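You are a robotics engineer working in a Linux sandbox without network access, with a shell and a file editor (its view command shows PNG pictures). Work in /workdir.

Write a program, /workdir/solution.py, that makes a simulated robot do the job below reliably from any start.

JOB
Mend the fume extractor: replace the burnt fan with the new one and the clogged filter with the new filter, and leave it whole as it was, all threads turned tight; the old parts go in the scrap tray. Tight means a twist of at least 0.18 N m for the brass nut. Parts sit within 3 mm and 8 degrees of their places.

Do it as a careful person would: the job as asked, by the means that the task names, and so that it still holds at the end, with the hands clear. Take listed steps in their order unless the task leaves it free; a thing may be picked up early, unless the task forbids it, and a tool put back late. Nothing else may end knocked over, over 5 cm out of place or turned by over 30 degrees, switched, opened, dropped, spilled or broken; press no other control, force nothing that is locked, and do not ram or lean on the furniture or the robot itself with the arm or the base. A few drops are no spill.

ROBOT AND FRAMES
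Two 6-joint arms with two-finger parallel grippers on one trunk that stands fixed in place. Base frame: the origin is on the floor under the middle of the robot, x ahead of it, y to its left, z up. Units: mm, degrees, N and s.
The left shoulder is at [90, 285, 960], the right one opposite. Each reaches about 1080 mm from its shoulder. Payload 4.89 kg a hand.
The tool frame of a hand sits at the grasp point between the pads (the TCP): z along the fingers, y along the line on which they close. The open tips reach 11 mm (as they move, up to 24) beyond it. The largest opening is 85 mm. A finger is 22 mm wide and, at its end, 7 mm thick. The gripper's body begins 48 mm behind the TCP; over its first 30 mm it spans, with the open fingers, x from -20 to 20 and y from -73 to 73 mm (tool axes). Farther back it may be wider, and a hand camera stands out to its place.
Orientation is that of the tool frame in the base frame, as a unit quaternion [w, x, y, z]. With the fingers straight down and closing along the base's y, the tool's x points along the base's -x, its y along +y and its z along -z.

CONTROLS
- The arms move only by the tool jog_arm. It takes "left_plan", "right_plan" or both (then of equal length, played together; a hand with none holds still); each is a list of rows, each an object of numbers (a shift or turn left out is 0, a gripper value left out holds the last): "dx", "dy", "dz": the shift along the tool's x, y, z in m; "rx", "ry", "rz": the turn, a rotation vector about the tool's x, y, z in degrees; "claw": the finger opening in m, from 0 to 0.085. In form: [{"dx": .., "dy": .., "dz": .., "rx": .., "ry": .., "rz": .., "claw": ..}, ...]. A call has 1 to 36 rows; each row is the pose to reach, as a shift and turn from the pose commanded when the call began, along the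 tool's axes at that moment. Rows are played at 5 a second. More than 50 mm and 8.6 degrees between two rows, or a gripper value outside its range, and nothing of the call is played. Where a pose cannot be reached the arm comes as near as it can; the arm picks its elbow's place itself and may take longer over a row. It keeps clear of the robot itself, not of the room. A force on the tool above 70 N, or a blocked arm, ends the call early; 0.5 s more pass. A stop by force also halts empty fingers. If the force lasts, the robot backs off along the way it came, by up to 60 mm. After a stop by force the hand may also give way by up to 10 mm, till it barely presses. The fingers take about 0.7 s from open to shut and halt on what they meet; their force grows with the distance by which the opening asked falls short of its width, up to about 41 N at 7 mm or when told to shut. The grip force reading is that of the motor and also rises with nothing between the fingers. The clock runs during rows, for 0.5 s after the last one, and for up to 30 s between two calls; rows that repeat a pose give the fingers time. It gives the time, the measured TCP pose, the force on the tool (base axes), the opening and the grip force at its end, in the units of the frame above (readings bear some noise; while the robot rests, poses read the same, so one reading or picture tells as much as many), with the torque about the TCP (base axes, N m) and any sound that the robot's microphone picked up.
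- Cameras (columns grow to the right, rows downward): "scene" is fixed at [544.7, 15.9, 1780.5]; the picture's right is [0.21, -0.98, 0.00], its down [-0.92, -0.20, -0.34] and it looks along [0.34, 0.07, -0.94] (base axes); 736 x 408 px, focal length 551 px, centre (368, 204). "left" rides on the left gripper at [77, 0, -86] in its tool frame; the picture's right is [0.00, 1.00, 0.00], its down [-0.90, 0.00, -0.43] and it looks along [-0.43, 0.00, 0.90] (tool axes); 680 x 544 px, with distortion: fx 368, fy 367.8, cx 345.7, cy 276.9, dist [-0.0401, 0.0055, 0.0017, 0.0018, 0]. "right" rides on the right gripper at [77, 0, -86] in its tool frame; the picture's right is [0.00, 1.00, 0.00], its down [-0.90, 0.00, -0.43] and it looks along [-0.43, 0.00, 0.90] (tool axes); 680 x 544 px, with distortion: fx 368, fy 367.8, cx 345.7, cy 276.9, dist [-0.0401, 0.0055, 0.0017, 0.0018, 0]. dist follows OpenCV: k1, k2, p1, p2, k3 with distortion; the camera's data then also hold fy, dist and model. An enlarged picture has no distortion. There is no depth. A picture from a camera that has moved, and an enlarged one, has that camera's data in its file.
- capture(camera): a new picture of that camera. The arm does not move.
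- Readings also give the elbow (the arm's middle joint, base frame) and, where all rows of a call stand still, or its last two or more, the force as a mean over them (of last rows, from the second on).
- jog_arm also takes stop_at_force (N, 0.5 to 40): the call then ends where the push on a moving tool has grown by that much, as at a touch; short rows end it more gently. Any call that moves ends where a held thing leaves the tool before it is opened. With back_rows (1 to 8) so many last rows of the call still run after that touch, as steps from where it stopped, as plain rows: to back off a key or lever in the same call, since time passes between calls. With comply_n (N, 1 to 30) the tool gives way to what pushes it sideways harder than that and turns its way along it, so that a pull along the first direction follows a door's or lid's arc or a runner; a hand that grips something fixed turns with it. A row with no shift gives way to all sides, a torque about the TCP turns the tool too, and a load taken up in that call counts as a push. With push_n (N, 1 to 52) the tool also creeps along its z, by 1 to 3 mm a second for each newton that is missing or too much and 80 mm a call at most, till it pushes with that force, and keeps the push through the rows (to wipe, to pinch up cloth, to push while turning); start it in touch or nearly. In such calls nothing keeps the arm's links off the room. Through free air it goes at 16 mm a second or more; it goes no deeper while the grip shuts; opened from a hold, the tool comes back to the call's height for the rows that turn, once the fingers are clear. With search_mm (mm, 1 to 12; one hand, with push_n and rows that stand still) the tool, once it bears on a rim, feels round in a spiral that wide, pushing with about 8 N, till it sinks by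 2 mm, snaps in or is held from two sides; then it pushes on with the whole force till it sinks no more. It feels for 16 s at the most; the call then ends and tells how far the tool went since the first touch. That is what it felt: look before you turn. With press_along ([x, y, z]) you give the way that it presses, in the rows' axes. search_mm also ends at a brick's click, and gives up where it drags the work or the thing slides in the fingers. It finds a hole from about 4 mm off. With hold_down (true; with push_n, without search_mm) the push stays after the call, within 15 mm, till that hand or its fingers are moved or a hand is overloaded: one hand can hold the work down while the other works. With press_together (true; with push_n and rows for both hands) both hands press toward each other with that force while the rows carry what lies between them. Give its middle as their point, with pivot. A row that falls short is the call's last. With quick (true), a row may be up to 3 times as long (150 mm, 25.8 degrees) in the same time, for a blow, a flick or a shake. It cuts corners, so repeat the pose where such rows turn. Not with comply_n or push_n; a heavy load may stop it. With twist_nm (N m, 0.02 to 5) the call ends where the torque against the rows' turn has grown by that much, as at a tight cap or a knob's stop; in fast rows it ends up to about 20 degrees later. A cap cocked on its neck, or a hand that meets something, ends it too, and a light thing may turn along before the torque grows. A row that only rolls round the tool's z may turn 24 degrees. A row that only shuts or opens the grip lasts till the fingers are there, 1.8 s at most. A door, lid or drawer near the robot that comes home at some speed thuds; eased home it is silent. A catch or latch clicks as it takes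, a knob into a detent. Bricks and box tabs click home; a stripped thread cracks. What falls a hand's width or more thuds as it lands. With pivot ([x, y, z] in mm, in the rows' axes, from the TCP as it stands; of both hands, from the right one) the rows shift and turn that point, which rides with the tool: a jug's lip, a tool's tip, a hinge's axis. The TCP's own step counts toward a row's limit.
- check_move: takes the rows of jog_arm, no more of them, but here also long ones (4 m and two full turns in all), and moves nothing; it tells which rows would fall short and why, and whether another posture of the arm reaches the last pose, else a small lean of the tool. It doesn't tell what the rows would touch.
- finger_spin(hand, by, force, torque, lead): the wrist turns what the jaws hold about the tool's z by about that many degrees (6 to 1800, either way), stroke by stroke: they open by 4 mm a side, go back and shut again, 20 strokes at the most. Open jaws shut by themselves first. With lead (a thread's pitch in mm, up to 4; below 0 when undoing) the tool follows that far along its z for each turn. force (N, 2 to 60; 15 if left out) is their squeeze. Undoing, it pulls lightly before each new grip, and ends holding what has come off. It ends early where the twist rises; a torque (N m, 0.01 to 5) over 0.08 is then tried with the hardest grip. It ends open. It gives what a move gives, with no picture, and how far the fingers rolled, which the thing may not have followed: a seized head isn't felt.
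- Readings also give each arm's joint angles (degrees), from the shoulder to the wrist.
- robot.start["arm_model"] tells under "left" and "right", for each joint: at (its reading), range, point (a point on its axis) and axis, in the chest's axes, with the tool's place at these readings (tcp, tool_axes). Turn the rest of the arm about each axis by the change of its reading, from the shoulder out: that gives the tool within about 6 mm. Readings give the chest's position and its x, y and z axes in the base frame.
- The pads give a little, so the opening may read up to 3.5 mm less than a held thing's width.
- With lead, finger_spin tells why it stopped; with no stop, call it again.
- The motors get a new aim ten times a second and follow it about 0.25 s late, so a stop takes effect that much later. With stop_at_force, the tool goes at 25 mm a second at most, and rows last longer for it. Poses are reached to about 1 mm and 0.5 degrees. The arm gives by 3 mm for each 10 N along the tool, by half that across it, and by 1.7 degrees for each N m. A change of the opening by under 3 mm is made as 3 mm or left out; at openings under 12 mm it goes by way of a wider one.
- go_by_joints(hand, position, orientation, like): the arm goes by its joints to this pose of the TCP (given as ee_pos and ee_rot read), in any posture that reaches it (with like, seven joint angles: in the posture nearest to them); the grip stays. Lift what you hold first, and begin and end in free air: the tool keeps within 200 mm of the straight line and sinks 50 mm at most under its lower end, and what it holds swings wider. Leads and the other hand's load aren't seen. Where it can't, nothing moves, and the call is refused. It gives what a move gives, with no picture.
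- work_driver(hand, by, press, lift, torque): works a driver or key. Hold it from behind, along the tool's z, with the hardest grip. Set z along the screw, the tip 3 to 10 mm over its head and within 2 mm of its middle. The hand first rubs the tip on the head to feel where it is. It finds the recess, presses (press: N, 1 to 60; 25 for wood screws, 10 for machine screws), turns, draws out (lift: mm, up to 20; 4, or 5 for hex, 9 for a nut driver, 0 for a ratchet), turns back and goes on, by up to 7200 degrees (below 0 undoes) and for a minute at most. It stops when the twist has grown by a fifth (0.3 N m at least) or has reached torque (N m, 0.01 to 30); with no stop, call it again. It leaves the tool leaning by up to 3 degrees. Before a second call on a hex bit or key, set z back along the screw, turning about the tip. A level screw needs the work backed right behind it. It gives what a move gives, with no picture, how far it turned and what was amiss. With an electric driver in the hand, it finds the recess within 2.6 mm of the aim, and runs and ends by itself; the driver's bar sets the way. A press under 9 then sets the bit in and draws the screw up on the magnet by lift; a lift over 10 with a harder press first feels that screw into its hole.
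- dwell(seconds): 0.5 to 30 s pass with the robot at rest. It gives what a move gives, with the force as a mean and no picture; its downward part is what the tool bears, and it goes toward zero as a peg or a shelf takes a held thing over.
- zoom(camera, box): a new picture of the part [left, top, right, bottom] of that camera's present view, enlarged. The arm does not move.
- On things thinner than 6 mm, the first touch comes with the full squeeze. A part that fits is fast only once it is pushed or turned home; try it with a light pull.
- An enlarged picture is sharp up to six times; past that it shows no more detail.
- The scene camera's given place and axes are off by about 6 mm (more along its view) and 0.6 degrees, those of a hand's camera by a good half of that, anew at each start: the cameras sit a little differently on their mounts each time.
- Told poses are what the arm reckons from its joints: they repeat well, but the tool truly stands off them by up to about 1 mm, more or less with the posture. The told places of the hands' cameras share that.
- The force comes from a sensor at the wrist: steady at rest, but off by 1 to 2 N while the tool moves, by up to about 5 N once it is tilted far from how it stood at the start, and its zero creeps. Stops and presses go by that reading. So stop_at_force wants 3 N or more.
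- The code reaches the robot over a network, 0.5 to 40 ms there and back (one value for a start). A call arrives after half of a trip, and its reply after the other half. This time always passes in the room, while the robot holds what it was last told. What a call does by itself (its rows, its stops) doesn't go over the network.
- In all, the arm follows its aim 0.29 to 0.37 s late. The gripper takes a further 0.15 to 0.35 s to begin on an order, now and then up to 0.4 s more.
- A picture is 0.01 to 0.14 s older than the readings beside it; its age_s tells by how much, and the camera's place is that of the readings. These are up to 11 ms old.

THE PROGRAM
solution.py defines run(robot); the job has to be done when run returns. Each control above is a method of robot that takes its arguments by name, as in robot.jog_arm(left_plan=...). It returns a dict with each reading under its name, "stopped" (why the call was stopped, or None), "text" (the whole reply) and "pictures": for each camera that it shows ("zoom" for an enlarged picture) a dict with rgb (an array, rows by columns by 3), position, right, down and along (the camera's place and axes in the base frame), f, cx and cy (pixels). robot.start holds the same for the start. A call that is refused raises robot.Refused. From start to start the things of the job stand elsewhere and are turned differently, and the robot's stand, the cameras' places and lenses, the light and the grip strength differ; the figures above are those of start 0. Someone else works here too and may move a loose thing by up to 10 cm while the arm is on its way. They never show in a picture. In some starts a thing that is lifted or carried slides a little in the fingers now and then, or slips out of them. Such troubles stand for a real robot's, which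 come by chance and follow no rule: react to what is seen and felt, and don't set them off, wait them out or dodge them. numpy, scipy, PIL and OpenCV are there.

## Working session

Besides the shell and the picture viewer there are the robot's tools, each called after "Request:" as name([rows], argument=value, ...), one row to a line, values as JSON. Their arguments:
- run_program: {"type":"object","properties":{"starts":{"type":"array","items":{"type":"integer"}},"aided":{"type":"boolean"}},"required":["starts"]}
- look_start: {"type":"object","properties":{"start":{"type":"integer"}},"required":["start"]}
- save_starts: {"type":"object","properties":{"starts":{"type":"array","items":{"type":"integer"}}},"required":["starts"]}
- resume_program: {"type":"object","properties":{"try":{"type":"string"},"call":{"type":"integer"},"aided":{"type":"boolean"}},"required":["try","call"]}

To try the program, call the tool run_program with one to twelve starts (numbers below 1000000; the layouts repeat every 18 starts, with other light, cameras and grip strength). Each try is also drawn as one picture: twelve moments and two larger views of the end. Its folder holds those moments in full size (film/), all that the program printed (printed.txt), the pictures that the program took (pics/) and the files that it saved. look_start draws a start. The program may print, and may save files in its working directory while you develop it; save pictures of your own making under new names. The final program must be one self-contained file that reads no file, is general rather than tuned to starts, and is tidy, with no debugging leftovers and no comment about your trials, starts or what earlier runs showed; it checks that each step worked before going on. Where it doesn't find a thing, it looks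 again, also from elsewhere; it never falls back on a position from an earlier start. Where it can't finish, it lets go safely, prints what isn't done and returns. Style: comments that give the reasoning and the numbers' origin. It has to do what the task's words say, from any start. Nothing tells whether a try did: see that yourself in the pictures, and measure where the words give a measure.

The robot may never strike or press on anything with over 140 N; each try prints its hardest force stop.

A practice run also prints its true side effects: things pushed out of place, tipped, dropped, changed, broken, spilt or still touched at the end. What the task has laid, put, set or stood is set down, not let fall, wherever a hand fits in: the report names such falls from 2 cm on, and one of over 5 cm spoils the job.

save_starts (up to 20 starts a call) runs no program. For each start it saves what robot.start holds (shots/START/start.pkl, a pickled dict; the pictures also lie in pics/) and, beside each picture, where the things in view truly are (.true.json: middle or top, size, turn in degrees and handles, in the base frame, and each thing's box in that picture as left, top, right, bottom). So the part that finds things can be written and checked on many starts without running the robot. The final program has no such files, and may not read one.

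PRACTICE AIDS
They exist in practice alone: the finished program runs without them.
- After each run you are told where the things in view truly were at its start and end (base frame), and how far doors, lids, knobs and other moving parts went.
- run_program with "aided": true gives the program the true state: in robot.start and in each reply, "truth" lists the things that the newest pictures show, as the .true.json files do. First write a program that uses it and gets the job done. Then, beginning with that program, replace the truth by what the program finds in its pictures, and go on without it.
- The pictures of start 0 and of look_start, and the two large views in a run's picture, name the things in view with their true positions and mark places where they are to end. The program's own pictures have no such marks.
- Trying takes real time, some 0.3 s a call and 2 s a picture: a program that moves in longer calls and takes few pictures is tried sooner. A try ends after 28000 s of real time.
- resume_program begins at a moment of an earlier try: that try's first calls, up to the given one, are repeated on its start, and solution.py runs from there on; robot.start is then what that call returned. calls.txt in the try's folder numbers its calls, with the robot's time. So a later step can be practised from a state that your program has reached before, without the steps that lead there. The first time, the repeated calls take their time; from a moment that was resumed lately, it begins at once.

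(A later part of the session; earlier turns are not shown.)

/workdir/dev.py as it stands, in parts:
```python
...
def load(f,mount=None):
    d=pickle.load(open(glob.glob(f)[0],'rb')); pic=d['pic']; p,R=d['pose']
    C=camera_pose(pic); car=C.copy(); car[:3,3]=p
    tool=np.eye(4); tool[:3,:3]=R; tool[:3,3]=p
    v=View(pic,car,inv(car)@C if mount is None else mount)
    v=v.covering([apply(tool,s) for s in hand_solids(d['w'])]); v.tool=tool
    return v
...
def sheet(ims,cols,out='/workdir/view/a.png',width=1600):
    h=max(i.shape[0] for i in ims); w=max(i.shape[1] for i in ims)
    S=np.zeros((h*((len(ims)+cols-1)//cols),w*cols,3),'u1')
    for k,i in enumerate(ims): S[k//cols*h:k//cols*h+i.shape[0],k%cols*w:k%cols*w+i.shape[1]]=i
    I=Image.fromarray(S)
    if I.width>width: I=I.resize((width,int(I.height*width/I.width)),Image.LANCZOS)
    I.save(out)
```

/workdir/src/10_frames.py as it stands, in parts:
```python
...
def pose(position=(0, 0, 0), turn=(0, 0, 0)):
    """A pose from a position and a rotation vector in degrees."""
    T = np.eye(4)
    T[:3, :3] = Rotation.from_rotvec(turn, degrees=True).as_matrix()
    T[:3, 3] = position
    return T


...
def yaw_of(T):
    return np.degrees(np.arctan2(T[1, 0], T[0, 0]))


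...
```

```bash
cd /workdir && cat src/30_sight.py && cat dev.py && cat base.py
```

```text
# ----------------------------------------------------------------------------
# Seeing: a shape's edges are laid over pictures and moved till they match.
# ----------------------------------------------------------------------------

def pick_pixels(image, uv):
    """Bilinear samples of an image at pixel places of any array shape."""
    flat = np.nan_to_num(uv.reshape(-1, 2)).astype(np.float32)
    padded = np.pad(flat, ((0, -len(flat) % 1024), (0, 0))).reshape(-1, 1024, 2)
    values = cv2.remap(image, padded, None, cv2.INTER_LINEAR, borderMode=cv2.BORDER_REPLICATE)
    return values.reshape((-1,) + image.shape[2:])[:len(flat)].reshape(uv.shape[:-1] + image.shape[2:])


def camera_pose(picture):
    T = np.eye(4)
    axes = np.array([picture[k] for k in ("right", "down", "along")]).T
    T[:3, :3], T[:3, 3] = Rotation.from_matrix(axes).as_matrix(), picture["position"]
    return T


class View:
    """One picture. Its camera stands at carrier @ mount; hidden marks what fingers cover."""

    def __init__(self, picture, carrier, mount):
        self.carrier, self.mount = carrier, mount
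        self.image = picture["rgb"].astype(np.float32)
        self.focal = np.array([picture["f"], picture.get("fy", picture["f"])])
        self.centre = np.array([picture["cx"], picture["cy"]])
        self.lens = np.array(picture.get("dist", np.zeros(5)), float)
        self.size = np.array(self.image.shape[1::-1])
        self.hidden = np.zeros(self.image.shape[:2], np.float32)
        self.cache = {}

    @property
    def T(self):
        return self.carrier @ self.mount

    def pixels(self, local):
        """Pixel places of points in the camera's frame (OpenCV's lens model)."""
        xy = np.clip(local[..., :2] / np.maximum(local[..., 2:], 1.0), -1.6, 1.6)
        x, y, r2 = xy[..., 0], xy[..., 1], (xy ** 2).sum(-1)
        k1, k2, p1, p2, k3 = self.lens
        radial = 1 + r2 * (k1 + r2 * (k2 + r2 * k3))
        bent = np.stack([x * radial + 2 * p1 * x * y + p2 * (r2 + 2 * x * x),
                         y * radial + 2 * p2 * x * y + p1 * (r2 + 2 * y * y)], -1)
        return bent * self.focal + self.centre

    def project(self, points):
        return self.pixels(apply(inv(self.T), points))

    def shows(self, uv):
        inside = ((uv > 3) & (uv < self.size - 4)).all(-1)
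        return inside & (pick_pixels(self.hidden, uv) < 0.5)

    def scale_at(self, point):
        """Pixels to the mm at a point."""
        return self.focal[0] / max(apply(inv(self.T), point)[2], 30.0)

    def covering(self, solids):
        """This view with convex solids (each a list of corners) marked as hiding."""
        view = copy.copy(self)
        view.hidden = self.hidden.copy()
        for corners in solids:
            hull = cv2.convexHull(np.round(self.project(corners)).astype(np.int32))
            cv2.fillConvexPoly(view.hidden, hull, 1.0)
        return view

    def smooth(self):
        if "smooth" not in self.cache:
            self.cache["smooth"] = cv2.GaussianBlur(self.image, (0, 0), 0.8)
        return self.cache["smooth"]

    def edge_field(self, spread):
        """Thin edges as doubled-angle direction vectors, smeared over spread pixels.

        A point on an edge reads about 1 along the edge's normal and -1 across it,
        so clutter of all directions cancels."""
        spread = round(max(spread, 0.8), 1)
        if "edges" not in self.cache:
            image = cv2.GaussianBlur(self.image, (0, 0), 1.1)
            light = image.mean(-1, keepdims=True) + DARK
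            gx, gy = (cv2.Sobel(image, cv2.CV_32F, *d, scale=1 / 8) / light for d in ((1, 0), (0, 1)))
            field = np.dstack([(gx * gx - gy * gy).mean(-1), 2 * (gx * gy).mean(-1)])
            strength = np.sqrt(norm(field, axis=-1))
            thin = cv2.Canny((gx * 2000).astype(np.int16), (gy * 2000).astype(np.int16), 20, 30, L2gradient=True)
            weight = (thin > 0) * np.clip(strength / 0.035, 0, 1)
            self.cache["edges"] = (unit(field) * weight[..., None]).astype(np.float32)
        if spread not in self.cache:
            self.cache[spread] = cv2.GaussianBlur(self.cache["edges"], (0, 0), spread) * (2.5 * spread)
        return self.cache[spread]


DARK = 25.0     # added to the brightness in contrasts, so that grain in the dark counts little
Match = collections.namedtuple("Match", "view points normals targets found")


def match_edges(shape, T, view, within):
    """For each edge point in view, the best edge within so many mm along its normal."""
    eye = apply(inv(T), view.T[:3, 3])
    points = shape.outline_points(eye)
    uv = view.project(apply(T, points))
    keep = shape.seen_from(eye) & view.shows(uv)
    points, uv = points[keep], uv[keep]
    if not keep.any():
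        return Match(view, points, uv, uv, np.zeros(0, bool))
    along = unit(view.project(apply(T, points + 0.1 * shape.along[keep])) - uv)
    normals = along[:, ::-1] * (1, -1)
    span = max(2.0, within * view.scale_at(T[:3, 3]))
    steps = np.arange(-np.ceil(span) - 1, np.ceil(span) + 1.1, 0.5)
    line = uv[:, None] + steps[:, None] * normals[:, None]
    profile = np.mean([pick_pixels(view.smooth(), line + s * along[:, None]) for s in (-1, 0, 1)], 0)
    slope = norm(profile[:, 2:] - profile[:, :-2], axis=-1) / np.sqrt(3)
    contrast = (slope / (profile[:, 1:-1].mean(-1) + DARK))[:, 1:-1]
    before, here, after, offsets = slope[:, :-2], slope[:, 1:-1], slope[:, 2:], steps[2:-2]
    peak = (here >= before) & (here > after) & (contrast > 0.012)
    merit = peak * np.sqrt(np.minimum(contrast, 0.15)) * np.exp(-(offsets / span) ** 2)
    best = np.arange(len(uv)), merit.argmax(1)
    bend = np.minimum(before[best] - 2 * here[best] + after[best], -1e-6)
    offset = offsets[best[1]] + 0.25 * np.clip((before[best] - after[best]) / bend, -1, 1)
    return Match(view, points, normals, uv + offset[:, None] * normals, peak[best])


def misses(matches, T, mount=None):
    """How far each matched edge point is off its edge in the picture, in mm."""
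    off = []
    for m in matches:
        camera = m.view.T if mount is None else m.view.carrier @ mount
        uv = m.view.pixels(apply(inv(camera) @ T, m.points))
        off.append(((uv - m.targets) * m.normals).sum(-1) / m.view.scale_at(T[:3, 3]))
    return np.concatenate(off)


def robust_solve(residuals, leeway, found, tolerance):
    """Gauss-Newton with Tukey's weights; leeway is how far each unknown may stray."""
    x = np.zeros(len(leeway))
    for _ in range(3):
        r = residuals(x)
        J = np.stack([(residuals(x + 0.01 * e) - r) / 0.01 for e in np.eye(len(x))], 1)
        weight = found * np.maximum(1 - (r / tolerance) ** 2, 0) ** 2 / (tolerance / 2) ** 2
        prior = 1 / np.square(leeway)
        x -= np.linalg.solve(J.T @ (weight[:, None] * J) + np.diag(prior), J.T @ (weight * r) + prior * x)
    return x


def nudged(T, x):
    """T shifted by x[:3] and turned about its own middle by x[3:], in the base's axes."""
    return pose(T[:3, 3] + x[:3], x[3:6]) @ shifted(T, -T[:3, 3])


FREE = np.array([3, 3, 3, 4, 4, 4.0])               # leeway of a step, mm and degrees
LEVEL = np.array([3, 3, 1e-3, 1e-3, 1e-3, 4.0])     # the same for a thing that only slides
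Fit = collections.namedtuple("Fit", "T share count")


def refine(shape, T, views, leeway=FREE, within=(1.5, 0.9, 0.5, 0.4)):
    """Pull a nearly right pose onto the edges. share: how much of the shape then matches."""
    for reach in within:
        matches = [match_edges(shape, T, view, reach) for view in views]
        found = np.concatenate([m.found for m in matches])
        if found.sum() < 20:
            return Fit(T, 0.0, 0)
        pixel = max(1 / view.scale_at(T[:3, 3]) for view in views)
        T = nudged(T, robust_solve(lambda x: misses(matches, nudged(T, x)), leeway, found, max(reach, 1.2 * pixel)))
    close = found & (np.abs(misses(matches, T)) < max(0.3, 0.7 * pixel))
    return Fit(T, close.mean(), int(close.sum()))


import pickle,glob,numpy as np,cv2,sys,itertools,copy,collections,time
from PIL import Image
from scipy.spatial.transform import Rotation
G=dict(plate_r=1.5,plate_hole=7.0,fan_r=1.0,fan_hx=20,fan_hole=4.6,fan_bore=47,label=18,label_z=9,nut_hole=6.4,hub=13,nut_r=1.0,nut_d=25.5,nut_z=-1.5,case_r=3)
for f in ('10_frames','20_shapes','30_sight'): exec(open(f'/workdir/src/{f}.py').read())
def tip(w): return 11+np.sqrt(57.5**2-(37-(85-w)/2)**2)-44
def hand_solids(w):
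    out=[]; t=tip(w)
    for s in (-1,1):
        for lo,hi in (((-12,w/2-1,t-39),(12,w/2+9,t+1)),((-10,w/2,t-48),(10,w/2+17,t-4)),((-20,w/2-8,-60),(20,w/2+35,t-41))):
            out.append(box_points(lo,hi,999)*(1,s,1))
    out.append(box_points((-20,-40,-70),(20,40,-47),999))
    return out
def load(f,mount=None):
    d=pickle.load(open(glob.glob(f)[0],'rb')); pic=d['pic']; p,R=d['pose']
    C=camera_pose(pic); car=C.copy(); car[:3,3]=p
    tool=np.eye(4); tool[:3,:3]=R; tool[:3,3]=p
    v=View(pic,car,inv(car)@C if mount is None else mount)
    v=v.covering([apply(tool,s) for s in hand_solids(d['w'])]); v.tool=tool
    return v
def draw(shape,T,view,tol=0.4):
    im=view.image.astype('u1').copy(); im[view.hidden>0]//=2
    m=match_edges(shape,T,view,tol); uv=view.project(apply(T,m.points)); ok=m.found&(np.abs(misses([m],T))<0.3)
    for p,o in zip(uv,ok): cv2.circle(im,(int(p[0]*16),int(p[1]*16)),20,(0,255,0) if o else (255,0,0),-1,cv2.LINE_AA,4)
    return im
def sheet(ims,cols,out='/workdir/view/a.png',width=1600):
    h=max(i.shape[0] for i in ims); w=max(i.shape[1] for i in ims)
    S=np.zeros((h*((len(ims)+cols-1)//cols),w*cols,3),'u1')
    for k,i in enumerate(ims): S[k//cols*h:k//cols*h+i.shape[0],k%cols*w:k%cols*w+i.shape[1]]=i
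    I=Image.fromarray(S)
    if I.width>width: I=I.resize((width,int(I.height*width/I.width)),Image.LANCZOS)
    I.save(out)
import numpy as np, pickle
from scipy.spatial.transform import Rotation as Rot
def quat2R(q): return Rot.from_quat([q[1],q[2],q[3],q[0]]).as_matrix()
def Rdown(yaw,tilt=0):
    return Rot.from_euler('z',yaw,degrees=True).as_matrix()@np.diag([-1.,1,-1])@Rot.from_euler('y',tilt,degrees=True).as_matrix()
def tip(w): return 11+np.sqrt(57.5**2-(37-(85-w)/2)**2)-44
KEYS=['dx','dy','dz','rx','ry','rz']
class Bot:
    def __init__(s,robot): s.robot=robot; s.r=robot.start; s.n=0; s.cmd={h:s.pose(h) for h in ('left','right')}
    def pose(s,h): return np.array(s.r[h+'_ee_pos']),quat2R(s.r[h+'_ee_rot'])
    def show(s,h,tag=''):
        r=s.r; p,R=s.pose(h)
        extra=[l for l in r['text'].split('\n') if not l.startswith(('t:','left_','right_','chest')) and 'joints allow' not in l]
        yaw=np.degrees(np.arctan2(-R[0,1],R[1,1]))
        print(tag,h[0],'t',r['t'],p,'yaw %.1f z-ax'%yaw,np.round(np.degrees(R[:2,2]),1),'F',r[h+'_contact_force'],'M',r[h+'_moment'],'w',r[h+'_gripper_width'],r[h+'_grasp_force'],'el',r[h+'_joint angles'][3],(r['stopped'] or '')[:40],[e[:110] for e in extra if 'commanded pose now' not in e])
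    def rows(s,h,p,R,claw=None,step=30):
        p0,R0=s.cmd[h]
        d=R0.T@(np.array(p)-p0); rv=Rot.from_matrix(R0.T@R).as_rotvec(degrees=True)
        n=int(max(np.linalg.norm(d)/step,np.linalg.norm(rv)/7))+1
        rows=[dict(zip(KEYS,map(float,[*(d*k/n/1000),*(rv*k/n)]))) for k in range(1,n+1)]
        if claw is not None:
            for w in rows: w['claw']=claw/1000
        return rows
    def move(s,h,p,R=None,claw=None,step=30,**kw):
        if R is None: R=s.cmd[h][1]
        rows=s.rows(h,p,R,claw,step)
        s.r=s.robot.jog_arm(**{h+'_plan':rows+[rows[-1]]*3},**kw); s.show(h,'move %s'%np.round(p,1))
        s.cmd[h]=(np.array(p,float),R) if not s.r['stopped'] and 'out of reach' not in s.r['text'] and 'push_n' not in kw else s.pose(h)
    def grip(s,h,w):
        s.r=s.robot.jog_arm(**{h+'_plan':[{'claw':w/1000}]*2}); s.show(h,'grip')
    def spin(s,h,**kw):
        s.r=s.robot.finger_spin(hand=h,**kw); s.show(h,'spin %s'%kw); s.cmd[h]=s.pose(h)
    def snap(s,h,tag,box=None):
        r=s.robot.capture(camera=h) if box is None else s.robot.zoom(camera=h,box=box)
        pic=list(r['pictures'].values())[0]
        pickle.dump(dict(pic=pic,pose=s.pose(h) if h!='scene' else None,w=s.r.get(h+'_gripper_width'),truth=r.get('truth'),hand=h),open('snap_%02d_%s.pkl'%(s.n,tag),'wb')); s.n+=1
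        return r
    def truth(s,names=('fan','filter','grille','nut')):
        r=s.robot.capture(camera='scene')
        for t in r['truth']:
            if any(n in t['name'] for n in names): print('   ',t['name'],t['centre'],t['yaw'],t['tilt'])

    def zoom_at(s,h,tag,pt,size):
        pic=s.robot.start['pictures'].get(h) if h=='scene' else None
        if h=='scene':
            C=np.array([173.6,-684.5,1133.4]); A=s.sceneA; f,cx,cy=560.5,368,204; W,H=736,408
        else:
            p,R=s.pose(h); C=p+R@[77,0,-86]; A=np.array([[0,1,0],[-.9017,0,-.4325],[-.4325,0,.9017]])@R.T; f,cx,cy=368,345.7,276.9; W,H=680,544
        q=A@(np.array(pt)-C); u,v=cx+f*q[0]/q[2],cy+f*q[1]/q[2]; a=f*size/2/q[2]
        return s.snap(h,tag,[int(max(0,u-a)),int(max(0,v-a*H/W)),int(min(W,u+a)),int(min(H,v+a*H/W))])
```

```bash
cd /workdir && cat solution.py | head -80; ls runs; ls runs/005* runs/006* runs/003* runs/011* | head -150; cat shots/0/pics/000_scene.true.json | head -c 2500
```

```text
import numpy as np, pickle
from scipy.spatial.transform import Rotation as Rot
def quat2R(q): return Rot.from_quat([q[1],q[2],q[3],q[0]]).as_matrix()
def Rdown(yaw,tilt=0):
    return Rot.from_euler('z',yaw,degrees=True).as_matrix()@np.diag([-1.,1,-1])@Rot.from_euler('y',tilt,degrees=True).as_matrix()
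def tip(w): return 11+np.sqrt(57.5**2-(37-(85-w)/2)**2)-44
KEYS=['dx','dy','dz','rx','ry','rz']
class Bot:
    def __init__(s,robot): s.robot=robot; s.r=robot.start; s.n=0; s.cmd={h:s.pose(h) for h in ('left','right')}
    def pose(s,h): return np.array(s.r[h+'_ee_pos']),quat2R(s.r[h+'_ee_rot'])
    def show(s,h,tag=''):
        r=s.r; p,R=s.pose(h)
        extra=[l for l in r['text'].split('\n') if not l.startswith(('t:','left_','right_','chest')) and 'joints allow' not in l]
        yaw=np.degrees(np.arctan2(-R[0,1],R[1,1]))
        print(tag,h[0],'t',r['t'],p,'yaw %.1f z-ax'%yaw,np.round(np.degrees(R[:2,2]),1),'F',r[h+'_contact_force'],'M',r[h+'_moment'],'w',r[h+'_gripper_width'],r[h+'_grasp_force'],'el',r[h+'_joint angles'][3],(r['stopped'] or '')[:40],[e[:110] for e in extra if 'commanded pose now' not in e])
    def rows(s,h,p,R,claw=None,step=30):
        p0,R0=s.cmd[h]
        d=R0.T@(np.array(p)-p0); rv=Rot.from_matrix(R0.T@R).as_rotvec(degrees=True)
        n=int(max(np.linalg.norm(d)/step,np.linalg.norm(rv)/7))+1
        rows=[dict(zip(KEYS,map(float,[*(d*k/n/1000),*(rv*k/n)]))) for k in range(1,n+1)]
        if claw is not None:
            for w in rows: w['claw']=claw/1000
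        return rows
    def move(s,h,p,R=None,claw=None,step=30,**kw):
        if R is None: R=s.cmd[h][1]
        rows=s.rows(h,p,R,claw,step)
        s.r=s.robot.jog_arm(**{h+'_plan':rows+[rows[-1]]*3},**kw); s.show(h,'move %s'%np.round(p,1))
        s.cmd[h]=(np.array(p,float),R) if not s.r['stopped'] and 'out of reach' not in s.r['text'] and 'push_n' not in kw else s.pose(h)
    def grip(s,h,w):
        s.r=s.robot.jog_arm(**{h+'_plan':[{'claw':w/1000}]*2}); s.show(h,'grip')
    def spin(s,h,**kw):
        s.r=s.robot.finger_spin(hand=h,**kw); s.show(h,'spin %s'%kw); s.cmd[h]=s.pose(h)
    def snap(s,h,tag,box=None):
        r=s.robot.capture(camera=h) if box is None else s.robot.zoom(camera=h,box=box)
        pic=list(r['pictures'].values())[0]
        pickle.dump(dict(pic=pic,pose=s.pose(h) if h!='scene' else None,w=s.r.get(h+'_gripper_width'),truth=r.get('truth'),hand=h),open('snap_%02d_%s.pkl'%(s.n,tag),'wb')); s.n+=1
        return r
    def truth(s,names=('fan','filter','grille','nut')):
        r=s.robot.capture(camera='scene')
        for t in r['truth']:
            if any(n in t['name'] for n in names): print('   ',t['name'],t['centre'],t['yaw'],t['tilt'])

    def zoom_at(s,h,tag,pt,size):
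        pic=s.robot.start['pictures'].get(h) if h=='scene' else None
        if h=='scene':
            C=np.array([173.6,-684.5,1133.4]); A=s.sceneA; f,cx,cy=560.5,368,204; W,H=736,408
        else:
            p,R=s.pose(h); C=p+R@[77,0,-86]; A=np.array([[0,1,0],[-.9017,0,-.4325],[-.4325,0,.9017]])@R.T; f,cx,cy=368,345.7,276.9; W,H=680,544
        q=A@(np.array(pt)-C); u,v=cx+f*q[0]/q[2],cy+f*q[1]/q[2]; a=f*size/2/q[2]
        return s.snap(h,tag,[int(max(0,u-a)),int(max(0,v-a*H/W)),int(min(W,u+a)),int(min(H,v+a*H/W))])
def run(robot):
    b=Bot(robot)
    b.sceneA=np.array([[0,0,0]])
    import pickle
    S=robot.capture(camera='scene')['pictures']['scene']
    A=np.array([S['right'],S['down'],S['along']]); b.sceneA=A
    b.move('right',[560,-420,1100],Rdown(0))
    h='left'
    b.move(h,[600,-100,950],Rdown(-36))
    for w in (85,62,34,0):
        b.grip(h,w); b.move(h,[600,-100,950]); b.zoom_at('scene','gripper%d'%w,[600,-100,990],330); 
        d=pickle.load(open('snap_%02d_gripper%d.pkl'%(b.n-1,w),'rb')); d['pose']=b.pose(h); d['w']=b.r['left_gripper_width']; pickle.dump(d,open('snap_%02d_gripper%d.pkl'%(b.n-1,w),'wb'))
    b.grip(h,62)
    b.move(h,[600,-100,900],Rdown(-126)); b.zoom_at('scene','side',[600,-100,990],480)
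    d=pickle.load(open('snap_%02d_side.pkl'%(b.n-1),'rb')); d['pose']=b.pose(h); d['w']=62; pickle.dump(d,open('snap_%02d_side.pkl'%(b.n-1),'wb'))
    def show(name,src,zt,w,yaw,dst,zd):
        b.move(h,[*src,905],Rdown(yaw),claw=w+12)
        b.move(h,[*src,zt+tip(w)],step=10,stop_at_force=8)
        b.grip(h,0)
        b.move(h,[*src,905],step=10)
        b.move(h,[650,-100,950],Rdown(-90))
        R=Rot.from_euler('x',-100,degrees=True).as_matrix()@Rdown(-90)
        b.move(h,[600,-200,980],R)
        b.zoom_at('scene','under_'+name,[600,-220,980],220 if w>52 else 150)
        b.move(h,[650,-100,950],Rdown(-90))
        b.move(h,[*dst,905]); b.move(h,[*dst,zd+tip(w)-5],step=8,stop_at_force=5); b.grip(h,w+12); b.move(h,[*dst,905])
    show('nut',[710,-90],765,26,0,[700,-90],765)
    show('grille',[817,-50],850,56,-90,[700,20],764)
    show('fan',[706,200],766,50,-42,[700,130],766)
    show('filter',[827,155],766,56,-58,[780,300],766)
002_start1
003_start1
004_start1
005_start1
006_start1
007_start1
008_start1
009_start1
010_start0
010_start11
010_start13
010_start14
010_start2
010_start3
010_start5
010_start6
010_start7
010_start8
011_start1
runs/003_start1:
calls.txt
film
film.png
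pics
printed.txt
snap_00_nut.pkl
snap_01_nutz.pkl
snap_02_nutgrip.pkl
snap_03_nutgrip.pkl
snap_04_nutgrip.pkl
snap_05_nutgrip.pkl
solution.py

runs/005_start1:
calls.txt
film
film.png
pics
printed.txt
snap_00_nutheld.pkl
snap_01_nutheldz.pkl
snap_02_nutmat.pkl
snap_03_nutmatz.pkl
snap_04_stud.pkl
snap_05_studz.pkl
snap_06_grille_above.pkl
snap_07_grille_abovez.pkl
snap_08_grille_grip.pkl
snap_09_grille_held.pkl
snap_10_clogged_above.pkl
snap_11_clogged_abovez.pkl
snap_12_clogged_grip.pkl
snap_13_clogged_held.pkl
snap_14_duct_above.pkl
snap_15_duct_abovez.pkl
snap_16_duct_grip.pkl
snap_17_duct_held.pkl
snap_18_ductmat.pkl
snap_19_burnt_above.pkl
snap_20_burnt_abovez.pkl
snap_21_burnt_grip.pkl
snap_22_burnt_held.pkl
snap_23_tray.pkl
snap_24_bare.pkl
snap_25_barez.pkl
snap_26_barez.pkl
snap_27_bare.pkl
snap_28_bare.pkl
snap_29_barez.pkl
snap_30_barez.pkl
solution.py

runs/006_start1:
calls.txt
film
film.png
pics
printed.txt
snap_00_fan.pkl
snap_01_fanz.pkl
snap_02_fanheld.pkl
snap_03_fanheldz.pkl
snap_04_fanabove.pkl
snap_05_filter.pkl
snap_06_filterz.pkl
snap_07_filterheld.pkl
solution.py

runs/011_start1:
calls.txt
film
film.png
pics
printed.txt
snap_00_gripper85.pkl
snap_01_gripper62.pkl
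snap_02_gripper34.pkl
snap_03_gripper0.pkl
snap_04_side.pkl
snap_05_under_nut.pkl
snap_06_under_grille.pkl
snap_07_under_fan.pkl
snap_08_under_filter.pkl
snap_09_under_clogged.pkl
snap_10_under_duct.pkl
solution.py
{"time_s": 0.0, "things": [{"name": "new fan", "centre": [777.0, 346.0, 772.0], "size": [50.0, 50.0, 20.0], "yaw": -139.0, "tilt": 0, "foot_top_z": [762.0, 782.0], "box": [206, 219, 242, 255]}, {"name": "fan duct", "centre": [867.0, 50.0, 825.0], "size": [112.0, 56.0, 14.0], "yaw": -90.0, "tilt": 0, "foot_top_z": [818.0, 832.0], "box": [354, 222, 415, 238]}, {"name": "new filter", "centre": [899.0, 231.0, 770.0], "size": [112.0, 56.0, 16.0], "yaw": -99.0, "tilt": 0, "foot_top_z": [762.0, 778.0], "box": [267, 168, 331, 214]}, {"name": "intake grille", "centre": [867.0, 50.0, 853.0], "size": [112.0, 56.0, 10.0], "yaw": -90.0, "tilt": 0, "foot_top_z": [848.0, 858.0], "box": [354, 190, 422, 233]}, {"name": "brass nut", "centre": [867.0, 95.0, 866.0], "size": [26.0, 26.0, 15.0], "yaw": -90.0, "tilt": 0, "foot_top_z": [858.0, 873.0], "box": [356, 195, 371, 211]}, {"name": "brass nut", "centre": [867.0, 5.0, 866.0], "size": [26.0, 26.0, 15.0], "yaw": -90.0, "tilt": 0, "foot_top_z": [858.0, 873.0], "box": [406, 206, 421, 222]}, {"name": "burnt fan", "centre": [867.0, 50.0, 808.0], "size": [50.0, 50.0, 20.0], "yaw": -90.0, "tilt": 0, "foot_top_z": [798.0, 818.0], "box": [371, 229, 398, 236]}, {"name": "clogged filter", "centre": [867.0, 50.0, 840.0], "size": [112.0, 56.0, 16.0], "yaw": -90.0, "tilt": 0, "foot_top_z": [832.0, 848.0], "box": [354, 197, 416, 235]}, {"name": "scrap", "top": [887.0, -220.0, 766.0], "size": [204.0, 104.0], "yaw": -90.0}, {"name": "blue press top", "centre": [831.0, -443.0, 850.0], "handles": [[834.0, -437.0, 852.0]], "moves": "turns", "axis":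 [-0.9, 0.44, 0.0], "pivot": [831.0, -443.0, 849.0], "now": 0.0, "shut_open": [0.0, 20.0], "box": [660, 285, 673, 297]}, {"name": "gel bottle cap", "centre": [831.0, -443.0, 836.0], "size": [23.0, 23.0, 20.0], "yaw": 154.0, "tilt": 0, "foot_top_z": [826.0, 846.0], "box": [653, 284, 674, 300]}, {"name": "rechargeable battery", "centre": [987.0, 301.0, 778.0], "size": [14.0, 14.0, 50.0], "yaw": 21.0, "tilt": 0, "foot_top_z": [753.0, 803.0], "box": [271, 134, 281, 148]}, {"name": "circuit board", "centre": [1005.0, 445.0, 757.0], "size": [100.0, 70.0, 15.0], "yaw": -90.0, "tilt": 0, "foot_top_z": [750.0, 765.0], "box": [184, 105, 241, 144]}, {"name": "rechargeable battery", "centre": [987.0, 265.0, 778.0], "size": [14.0, 14.0, 50.0], "yaw": 58.0, "tilt": 0, "foot_top_z": [753.0, 803.0], "box": [289, 138, 298, 151]}, {"name": "hand gel bottle", "centre": [831.0, -443.0, 794.0], "size": [38.0, 25.0, 89.0]
```

View /workdir/start0/pics/000_scene.png

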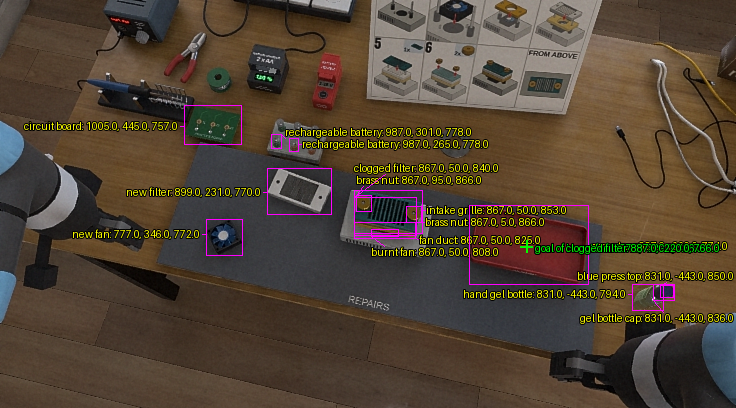

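```bash
cd /workdir && cat > t1.py <<'EOF'
from dev import *
fs=['runs/003_start1/snap_00*','runs/005_start1/snap_00*','runs/005_start1/snap_02*','runs/005_start1/snap_06*','runs/005_start1/snap_08*','runs/005_start1/snap_10*','runs/005_start1/snap_14*','runs/005_start1/snap_19*','runs/005_start1/snap_24*','runs/006_start1/snap_00*','runs/006_start1/snap_04*','runs/006_start1/snap_07*']
ims=[]
for f in fs:
    v=load(f); im=v.image.astype('u1').copy(); 
    cs,_=cv2.findContours((v.hidden>0).astype('u1'),cv2.RETR_LIST,cv2.CHAIN_APPROX_SIMPLE); cv2.drawContours(im,cs,-1,(255,0,255),1)
    ims.append(im); print(f,v.tool[:3,3],round(yaw_of(v.tool@pose(turn=180*Y))))
sheet(ims,4,width=2000)
EOF
python t1.py
```

```text
Traceback (most recent call last):
  File "/workdir/t1.py", line 5, in <module>
    v=load(f); im=v.image.astype('u1').copy();
  File "/workdir/dev.py", line 19, in load
    v=v.covering([apply(tool,s) for s in hand_solids(d['w'])]); v.tool=tool
                                                     ~^^^^^
KeyError: 'w'
```

View /workdir/view/a.png

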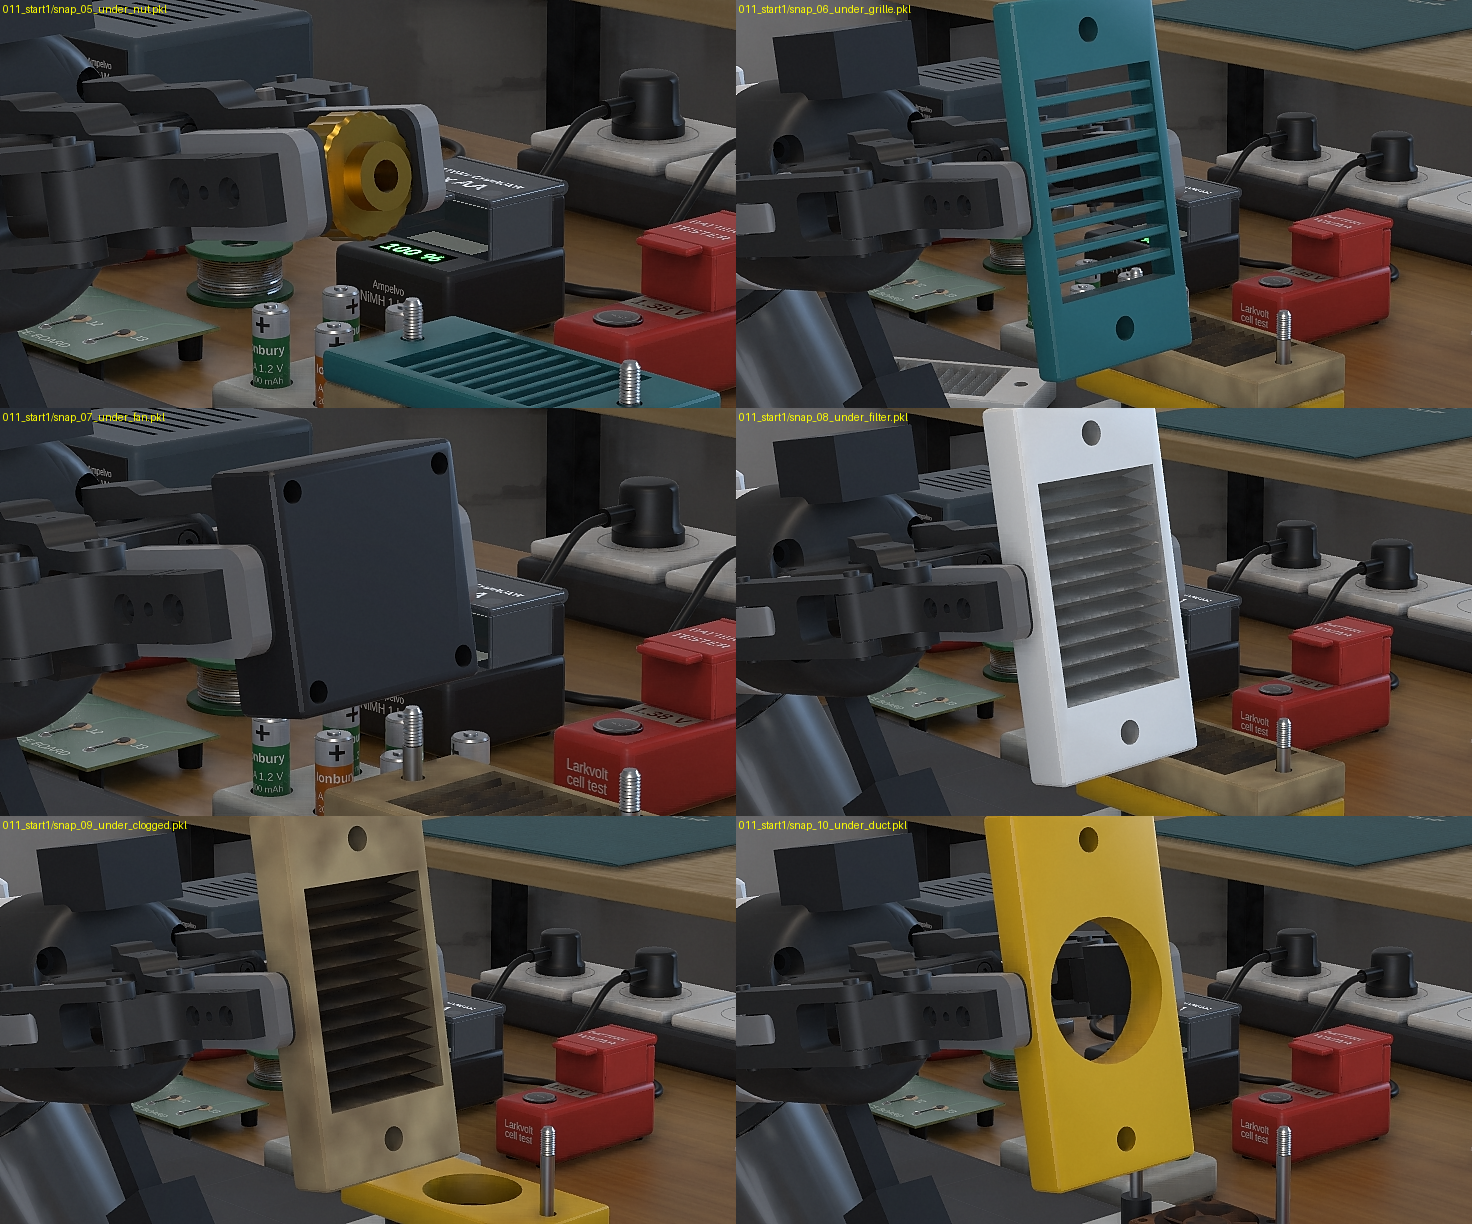

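```bash
cd /workdir && sed -i "s/hand_solids(d\['w'\])/hand_solids(d.get('w',50))/" dev.py && python t1.py
```

```text
runs/003_start1/snap_00* [816.  -94.2 929.7] 0
runs/005_start1/snap_00* [816.7 -95.  930.2] 0
runs/005_start1/snap_02* [ 710.3 -139.8  850.2] 0
runs/005_start1/snap_06* [817.1 -50.3 919.6] 90
runs/005_start1/snap_08* [817.4 -50.1 869.8] 90
runs/005_start1/snap_10* [816.6 -50.3 920. ] 90
runs/005_start1/snap_14* [817.9 -49.8 919.9] 90
runs/005_start1/snap_19* [817.3 -50.2 919.8] 90
runs/005_start1/snap_24* [817.7 -50.3 899.8] 90
runs/006_start1/snap_00* [705.6 200.1 859.3] -42
runs/006_start1/snap_04* [816.9 -49.5 839.8] -90
runs/006_start1/snap_07* [827.  155.  850.2] -58
```

View /workdir/view/a.png

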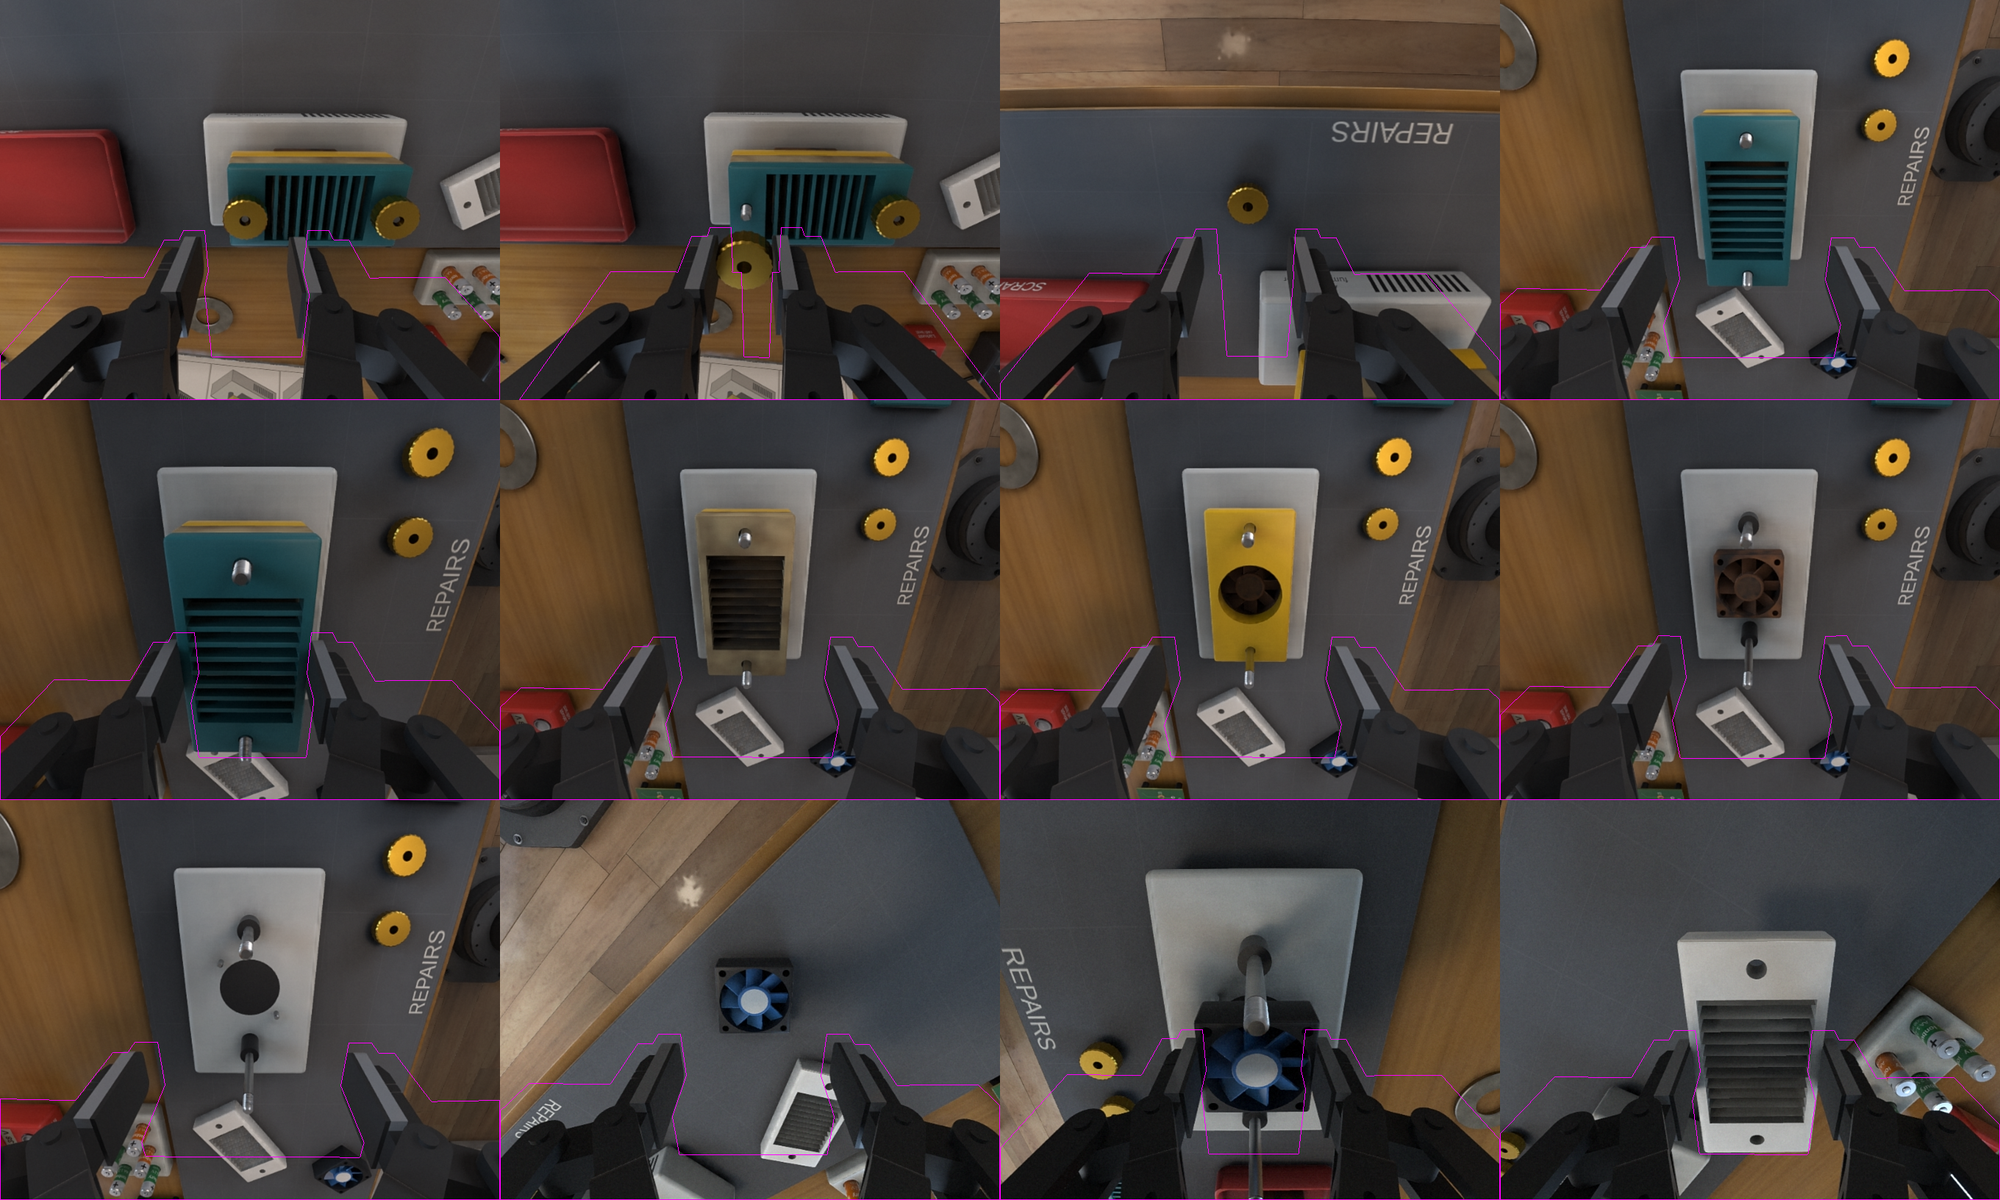

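```bash
cd /workdir && python - <<'EOF'
import pickle,numpy as np,json
for n in (0,):
    s=pickle.load(open(f'shots/{n}/start.pkl','rb'))
    print([k for k in s.keys()])
    print(json.dumps(s['arm_model'])[:2200])
for n in range(18):
    s=pickle.load(open(f'shots/{n}/start.pkl','rb'))
    print(n,s['chest position'],s['left_ee_pos'],s['left_ee_rot'],s['right_ee_pos'],s['right_ee_rot'],np.round(s['pictures']['scene']['position']))
EOF
tail -5 runs/006_start1/calls.txt; grep -n "commanded\|reach" runs/00*/printed.txt | head -5
```

```text
['stopped', 'text', 't', 'left_ee_pos', 'left_ee_rot', 'left_contact_force', 'left_moment', 'left_gripper_width', 'left_grasp_force', 'left_joint angles', 'left_elbow', 'right_ee_pos', 'right_ee_rot', 'right_contact_force', 'right_moment', 'right_gripper_width', 'right_grasp_force', 'right_joint angles', 'right_elbow', 'chest position', 'chest axes', 'pictures', 'arm_model']
{"left": {"at": [-12.64, 16.76, 0.0, 85.45, 102.24, 90.01, -12.66], "range": [[-170.0, 170.0], [-95.0, 112.0], [0.0, 0.0], [2.0, 164.0], [-66.0, 273.0], [-170.0, 170.0], [-175.0, 175.0]], "point": [[60.0, 420.0, 0.0], [90.2, 285.3, 0.0], [90.2, 285.3, 0.0], [181.1, 440.0, 406.9], [555.0, 523.8, 324.0], [582.8, 399.9, 324.0], [680.4, 421.8, 224.1]], "axis": [[0.0, 0.0, -1.0], [-0.2188, 0.9758, 0.0], [0.0, 0.0, 0.0], [-0.2188, 0.9758, 0.0], [0.2188, -0.9758, 0.0], [0.9758, 0.2188, 0.0006], [-0.0005, -0.0003, 1.0]], "slides": [false, false, false, false, false, false, false], "tcp": [680.5, 421.8, 82.1], "tool_axes": [[-1.0, 0.0003, -0.0005], [0.0003, 1.0, 0.0003], [0.0005, 0.0003, -1.0]]}, "right": {"at": [4.46, 11.87, 0.0, 79.65, 91.56, 90.0, 4.49], "range": [[-170.0, 170.0], [-95.0, 112.0], [0.0, 0.0], [2.0, 164.0], [-66.0, 273.0], [-170.0, 170.0], [-175.0, 175.0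]], "point": [[60.0, -420.0, 0.0], [49.3, -282.4, 0.0], [49.3, -282.4, 0.0], [146.7, -406.2, 415.9], [537.3, -375.7, 405.5], [527.4, -249.1, 405.5], [627.2, -241.3, 305.5]], "axis": [[0.0, 0.0, 1.0], [-0.0778, 0.997, 0.0], [0.0, 0.0, 0.0], [-0.0778, 0.997, 0.0], [0.0778, -0.997, 0.0], [-0.997, -0.0778, -0.0006], [0.0006, 0.0001, -1.0]], "slides": [false, false, false, false, false, false, false], "tcp": [627.3, -241.3, 163.5], "tool_axes": [[-1.0, 0.0004, -0.0006], [0.0004, 1.0, 0.0001], [0.0006, 0.0001, -1.0]]}}
0 [0.0, 0.0, 959.9] [680.5, 421.8, 1042.2] [0.0, 0.0, 1.0, 0.0] [627.2, -241.4, 1123.6] [0.0, 0.0, 1.0, 0.0] [ 545.   16. 1780.]
1 [-0.0, 0.1, 959.9] [573.6, 295.7, 1111.4] [-0.001, 0.0, 1.0, -0.001] [495.7, -262.6, 1063.2] [0.001, 0.001, 1.0, 0.0] [ 174. -684. 1133.]
2 [-0.1, 0.0, 959.9] [515.5, 220.2, 1081.0] [0.0, 0.0, 1.0, 0.0] [541.2, -146.0, 1122.9] [0.0, 0.0, 1.0, 0.0] [ 729.  213. 1774.]
3 [-0.2, -0.0, 960.0] [602.6, 260.8, 1129.4] [0.0, 0.0, 1.0, 0.0] [627.4, -332.4, 1112.7] [0.0, 0.0, 1.0, 0.0] [ 201. -616. 1113.]
4 [-0.0, 0.0, 960.0] [561.9, 246.8, 1119.9] [0.0, 0.0, 1.0, 0.0] [529.7, -182.8, 1086.6] [-0.001, 0.001, 1.0, 0.0] [ 384.  697. 1094.]
5 [-0.0, 0.1, 960.2] [528.9, 186.9, 1114.5] [0.0, 0.001, 1.0, 0.001] [506.6, -239.5, 1137.8] [0.001, 0.0, 1.0, 0.0] [ 477. -173. 1788.]
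6 [-0.1, 0.1, 959.8] [554.6, 82.8, 1067.4] [-0.001, 0.0, 1.0, 0.0] [644.4, -426.2, 1036.9] [0.0, 0.0, 1.0, 0.0] [ 317. -133. 1752.]
7 [-0.1, -0.1, 959.9] [527.9, 187.9, 1093.8] [0.0, 0.0, 1.0, 0.0] [526.3, -192.3, 1098.6] [-0.001, -0.001, 1.0, 0.0] [  86.  554. 1185.]
8 [-0.2, 0.1, 960.1] [523.2, 201.3, 1055.0] [0.0, 0.0, 1.0, 0.0] [589.7, -327.4, 1069.4] [0.0, 0.0, 1.0, 0.0] [ 150. -709. 1110.]
9 [-0.2, -0.1, 959.9] [580.4, 388.2, 1068.9] [0.0, 0.0, 1.0, -0.001] [562.8, -195.2, 1092.1] [-0.001, 0.0, 1.0, 0.0] [ 216.  689. 1159.]
10 [0.1, 0.2, 960.0] [580.8, 250.9, 1032.8] [0.0, -0.001, 1.0, 0.0] [523.4, -200.5, 1101.1] [0.001, 0.001, 1.0, 0.001] [ 328. -674. 1098.]
11 [-0.1, 0.1, 960.0] [575.8, 190.8, 1067.8] [0.001, 0.0, 1.0, 0.0] [567.2, -317.5, 1109.1] [0.0, 0.001, 1.0, 0.0] [ 218.  520. 1085.]
12 [0.0, -0.2, 960.2] [679.8, 283.9, 1029.5] [0.0, 0.0, 1.0, 0.0] [580.2, -391.9, 1115.8] [0.0, -0.001, 1.0, -0.001] [ 162.  462. 1155.]
13 [0.1, 0.1, 960.1] [662.4, 409.3, 1089.6] [0.001, 0.0, 1.0, 0.0] [554.6, -78.2, 1083.6] [0.0, 0.0, 1.0, 0.001] [ 497.   73. 1803.]
14 [-0.0, -0.2, 959.9] [676.9, 371.2, 1077.0] [0.0, 0.0, 1.0, 0.0] [546.5, -123.3, 1104.5] [0.001, 0.001, 1.0, 0.001] [ 631.   91. 1813.]
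15 [-0.1, 0.0, 959.9] [587.0, 209.1, 1096.5] [0.0, 0.0, 1.0, 0.0] [518.5, -213.5, 1099.4] [0.0, 0.001, 1.0, 0.001] [ 676.  -70. 1820.]
16 [-0.1, -0.0, 959.9] [656.6, 228.9, 1057.6] [0.0, 0.0, 1.0, 0.0] [560.7, -267.1, 1059.2] [0.0, 0.0, 1.0, 0.0] [ 566.  -92. 1822.]
17 [-0.0, -0.2, 960.0] [624.6, 278.9, 1082.1] [0.0, 0.0, 1.0, 0.0] [601.9, -169.1, 1037.2] [0.0, 0.0, 1.0, 0.001] [ 497.   42. 1763.]
174 762.5 s capture
175 829.3 s finger_spin
176 829.3 s capture
177 876.0 s finger_spin
178 876.0 s capture
runs/002_start1/printed.txt:55:left hand out of reach, approached as far as the arm can: row 1 (row 1: the arm is stretched; short by 11.0 mm and 4.0 degrees)
runs/003_start1/printed.txt:1:880 left every row is in reach
runs/003_start1/printed.txt:2:880 right every row is in reach
runs/003_start1/printed.txt:3:890 left every row is in reach
runs/003_start1/printed.txt:4:890 right every row is in reach
```

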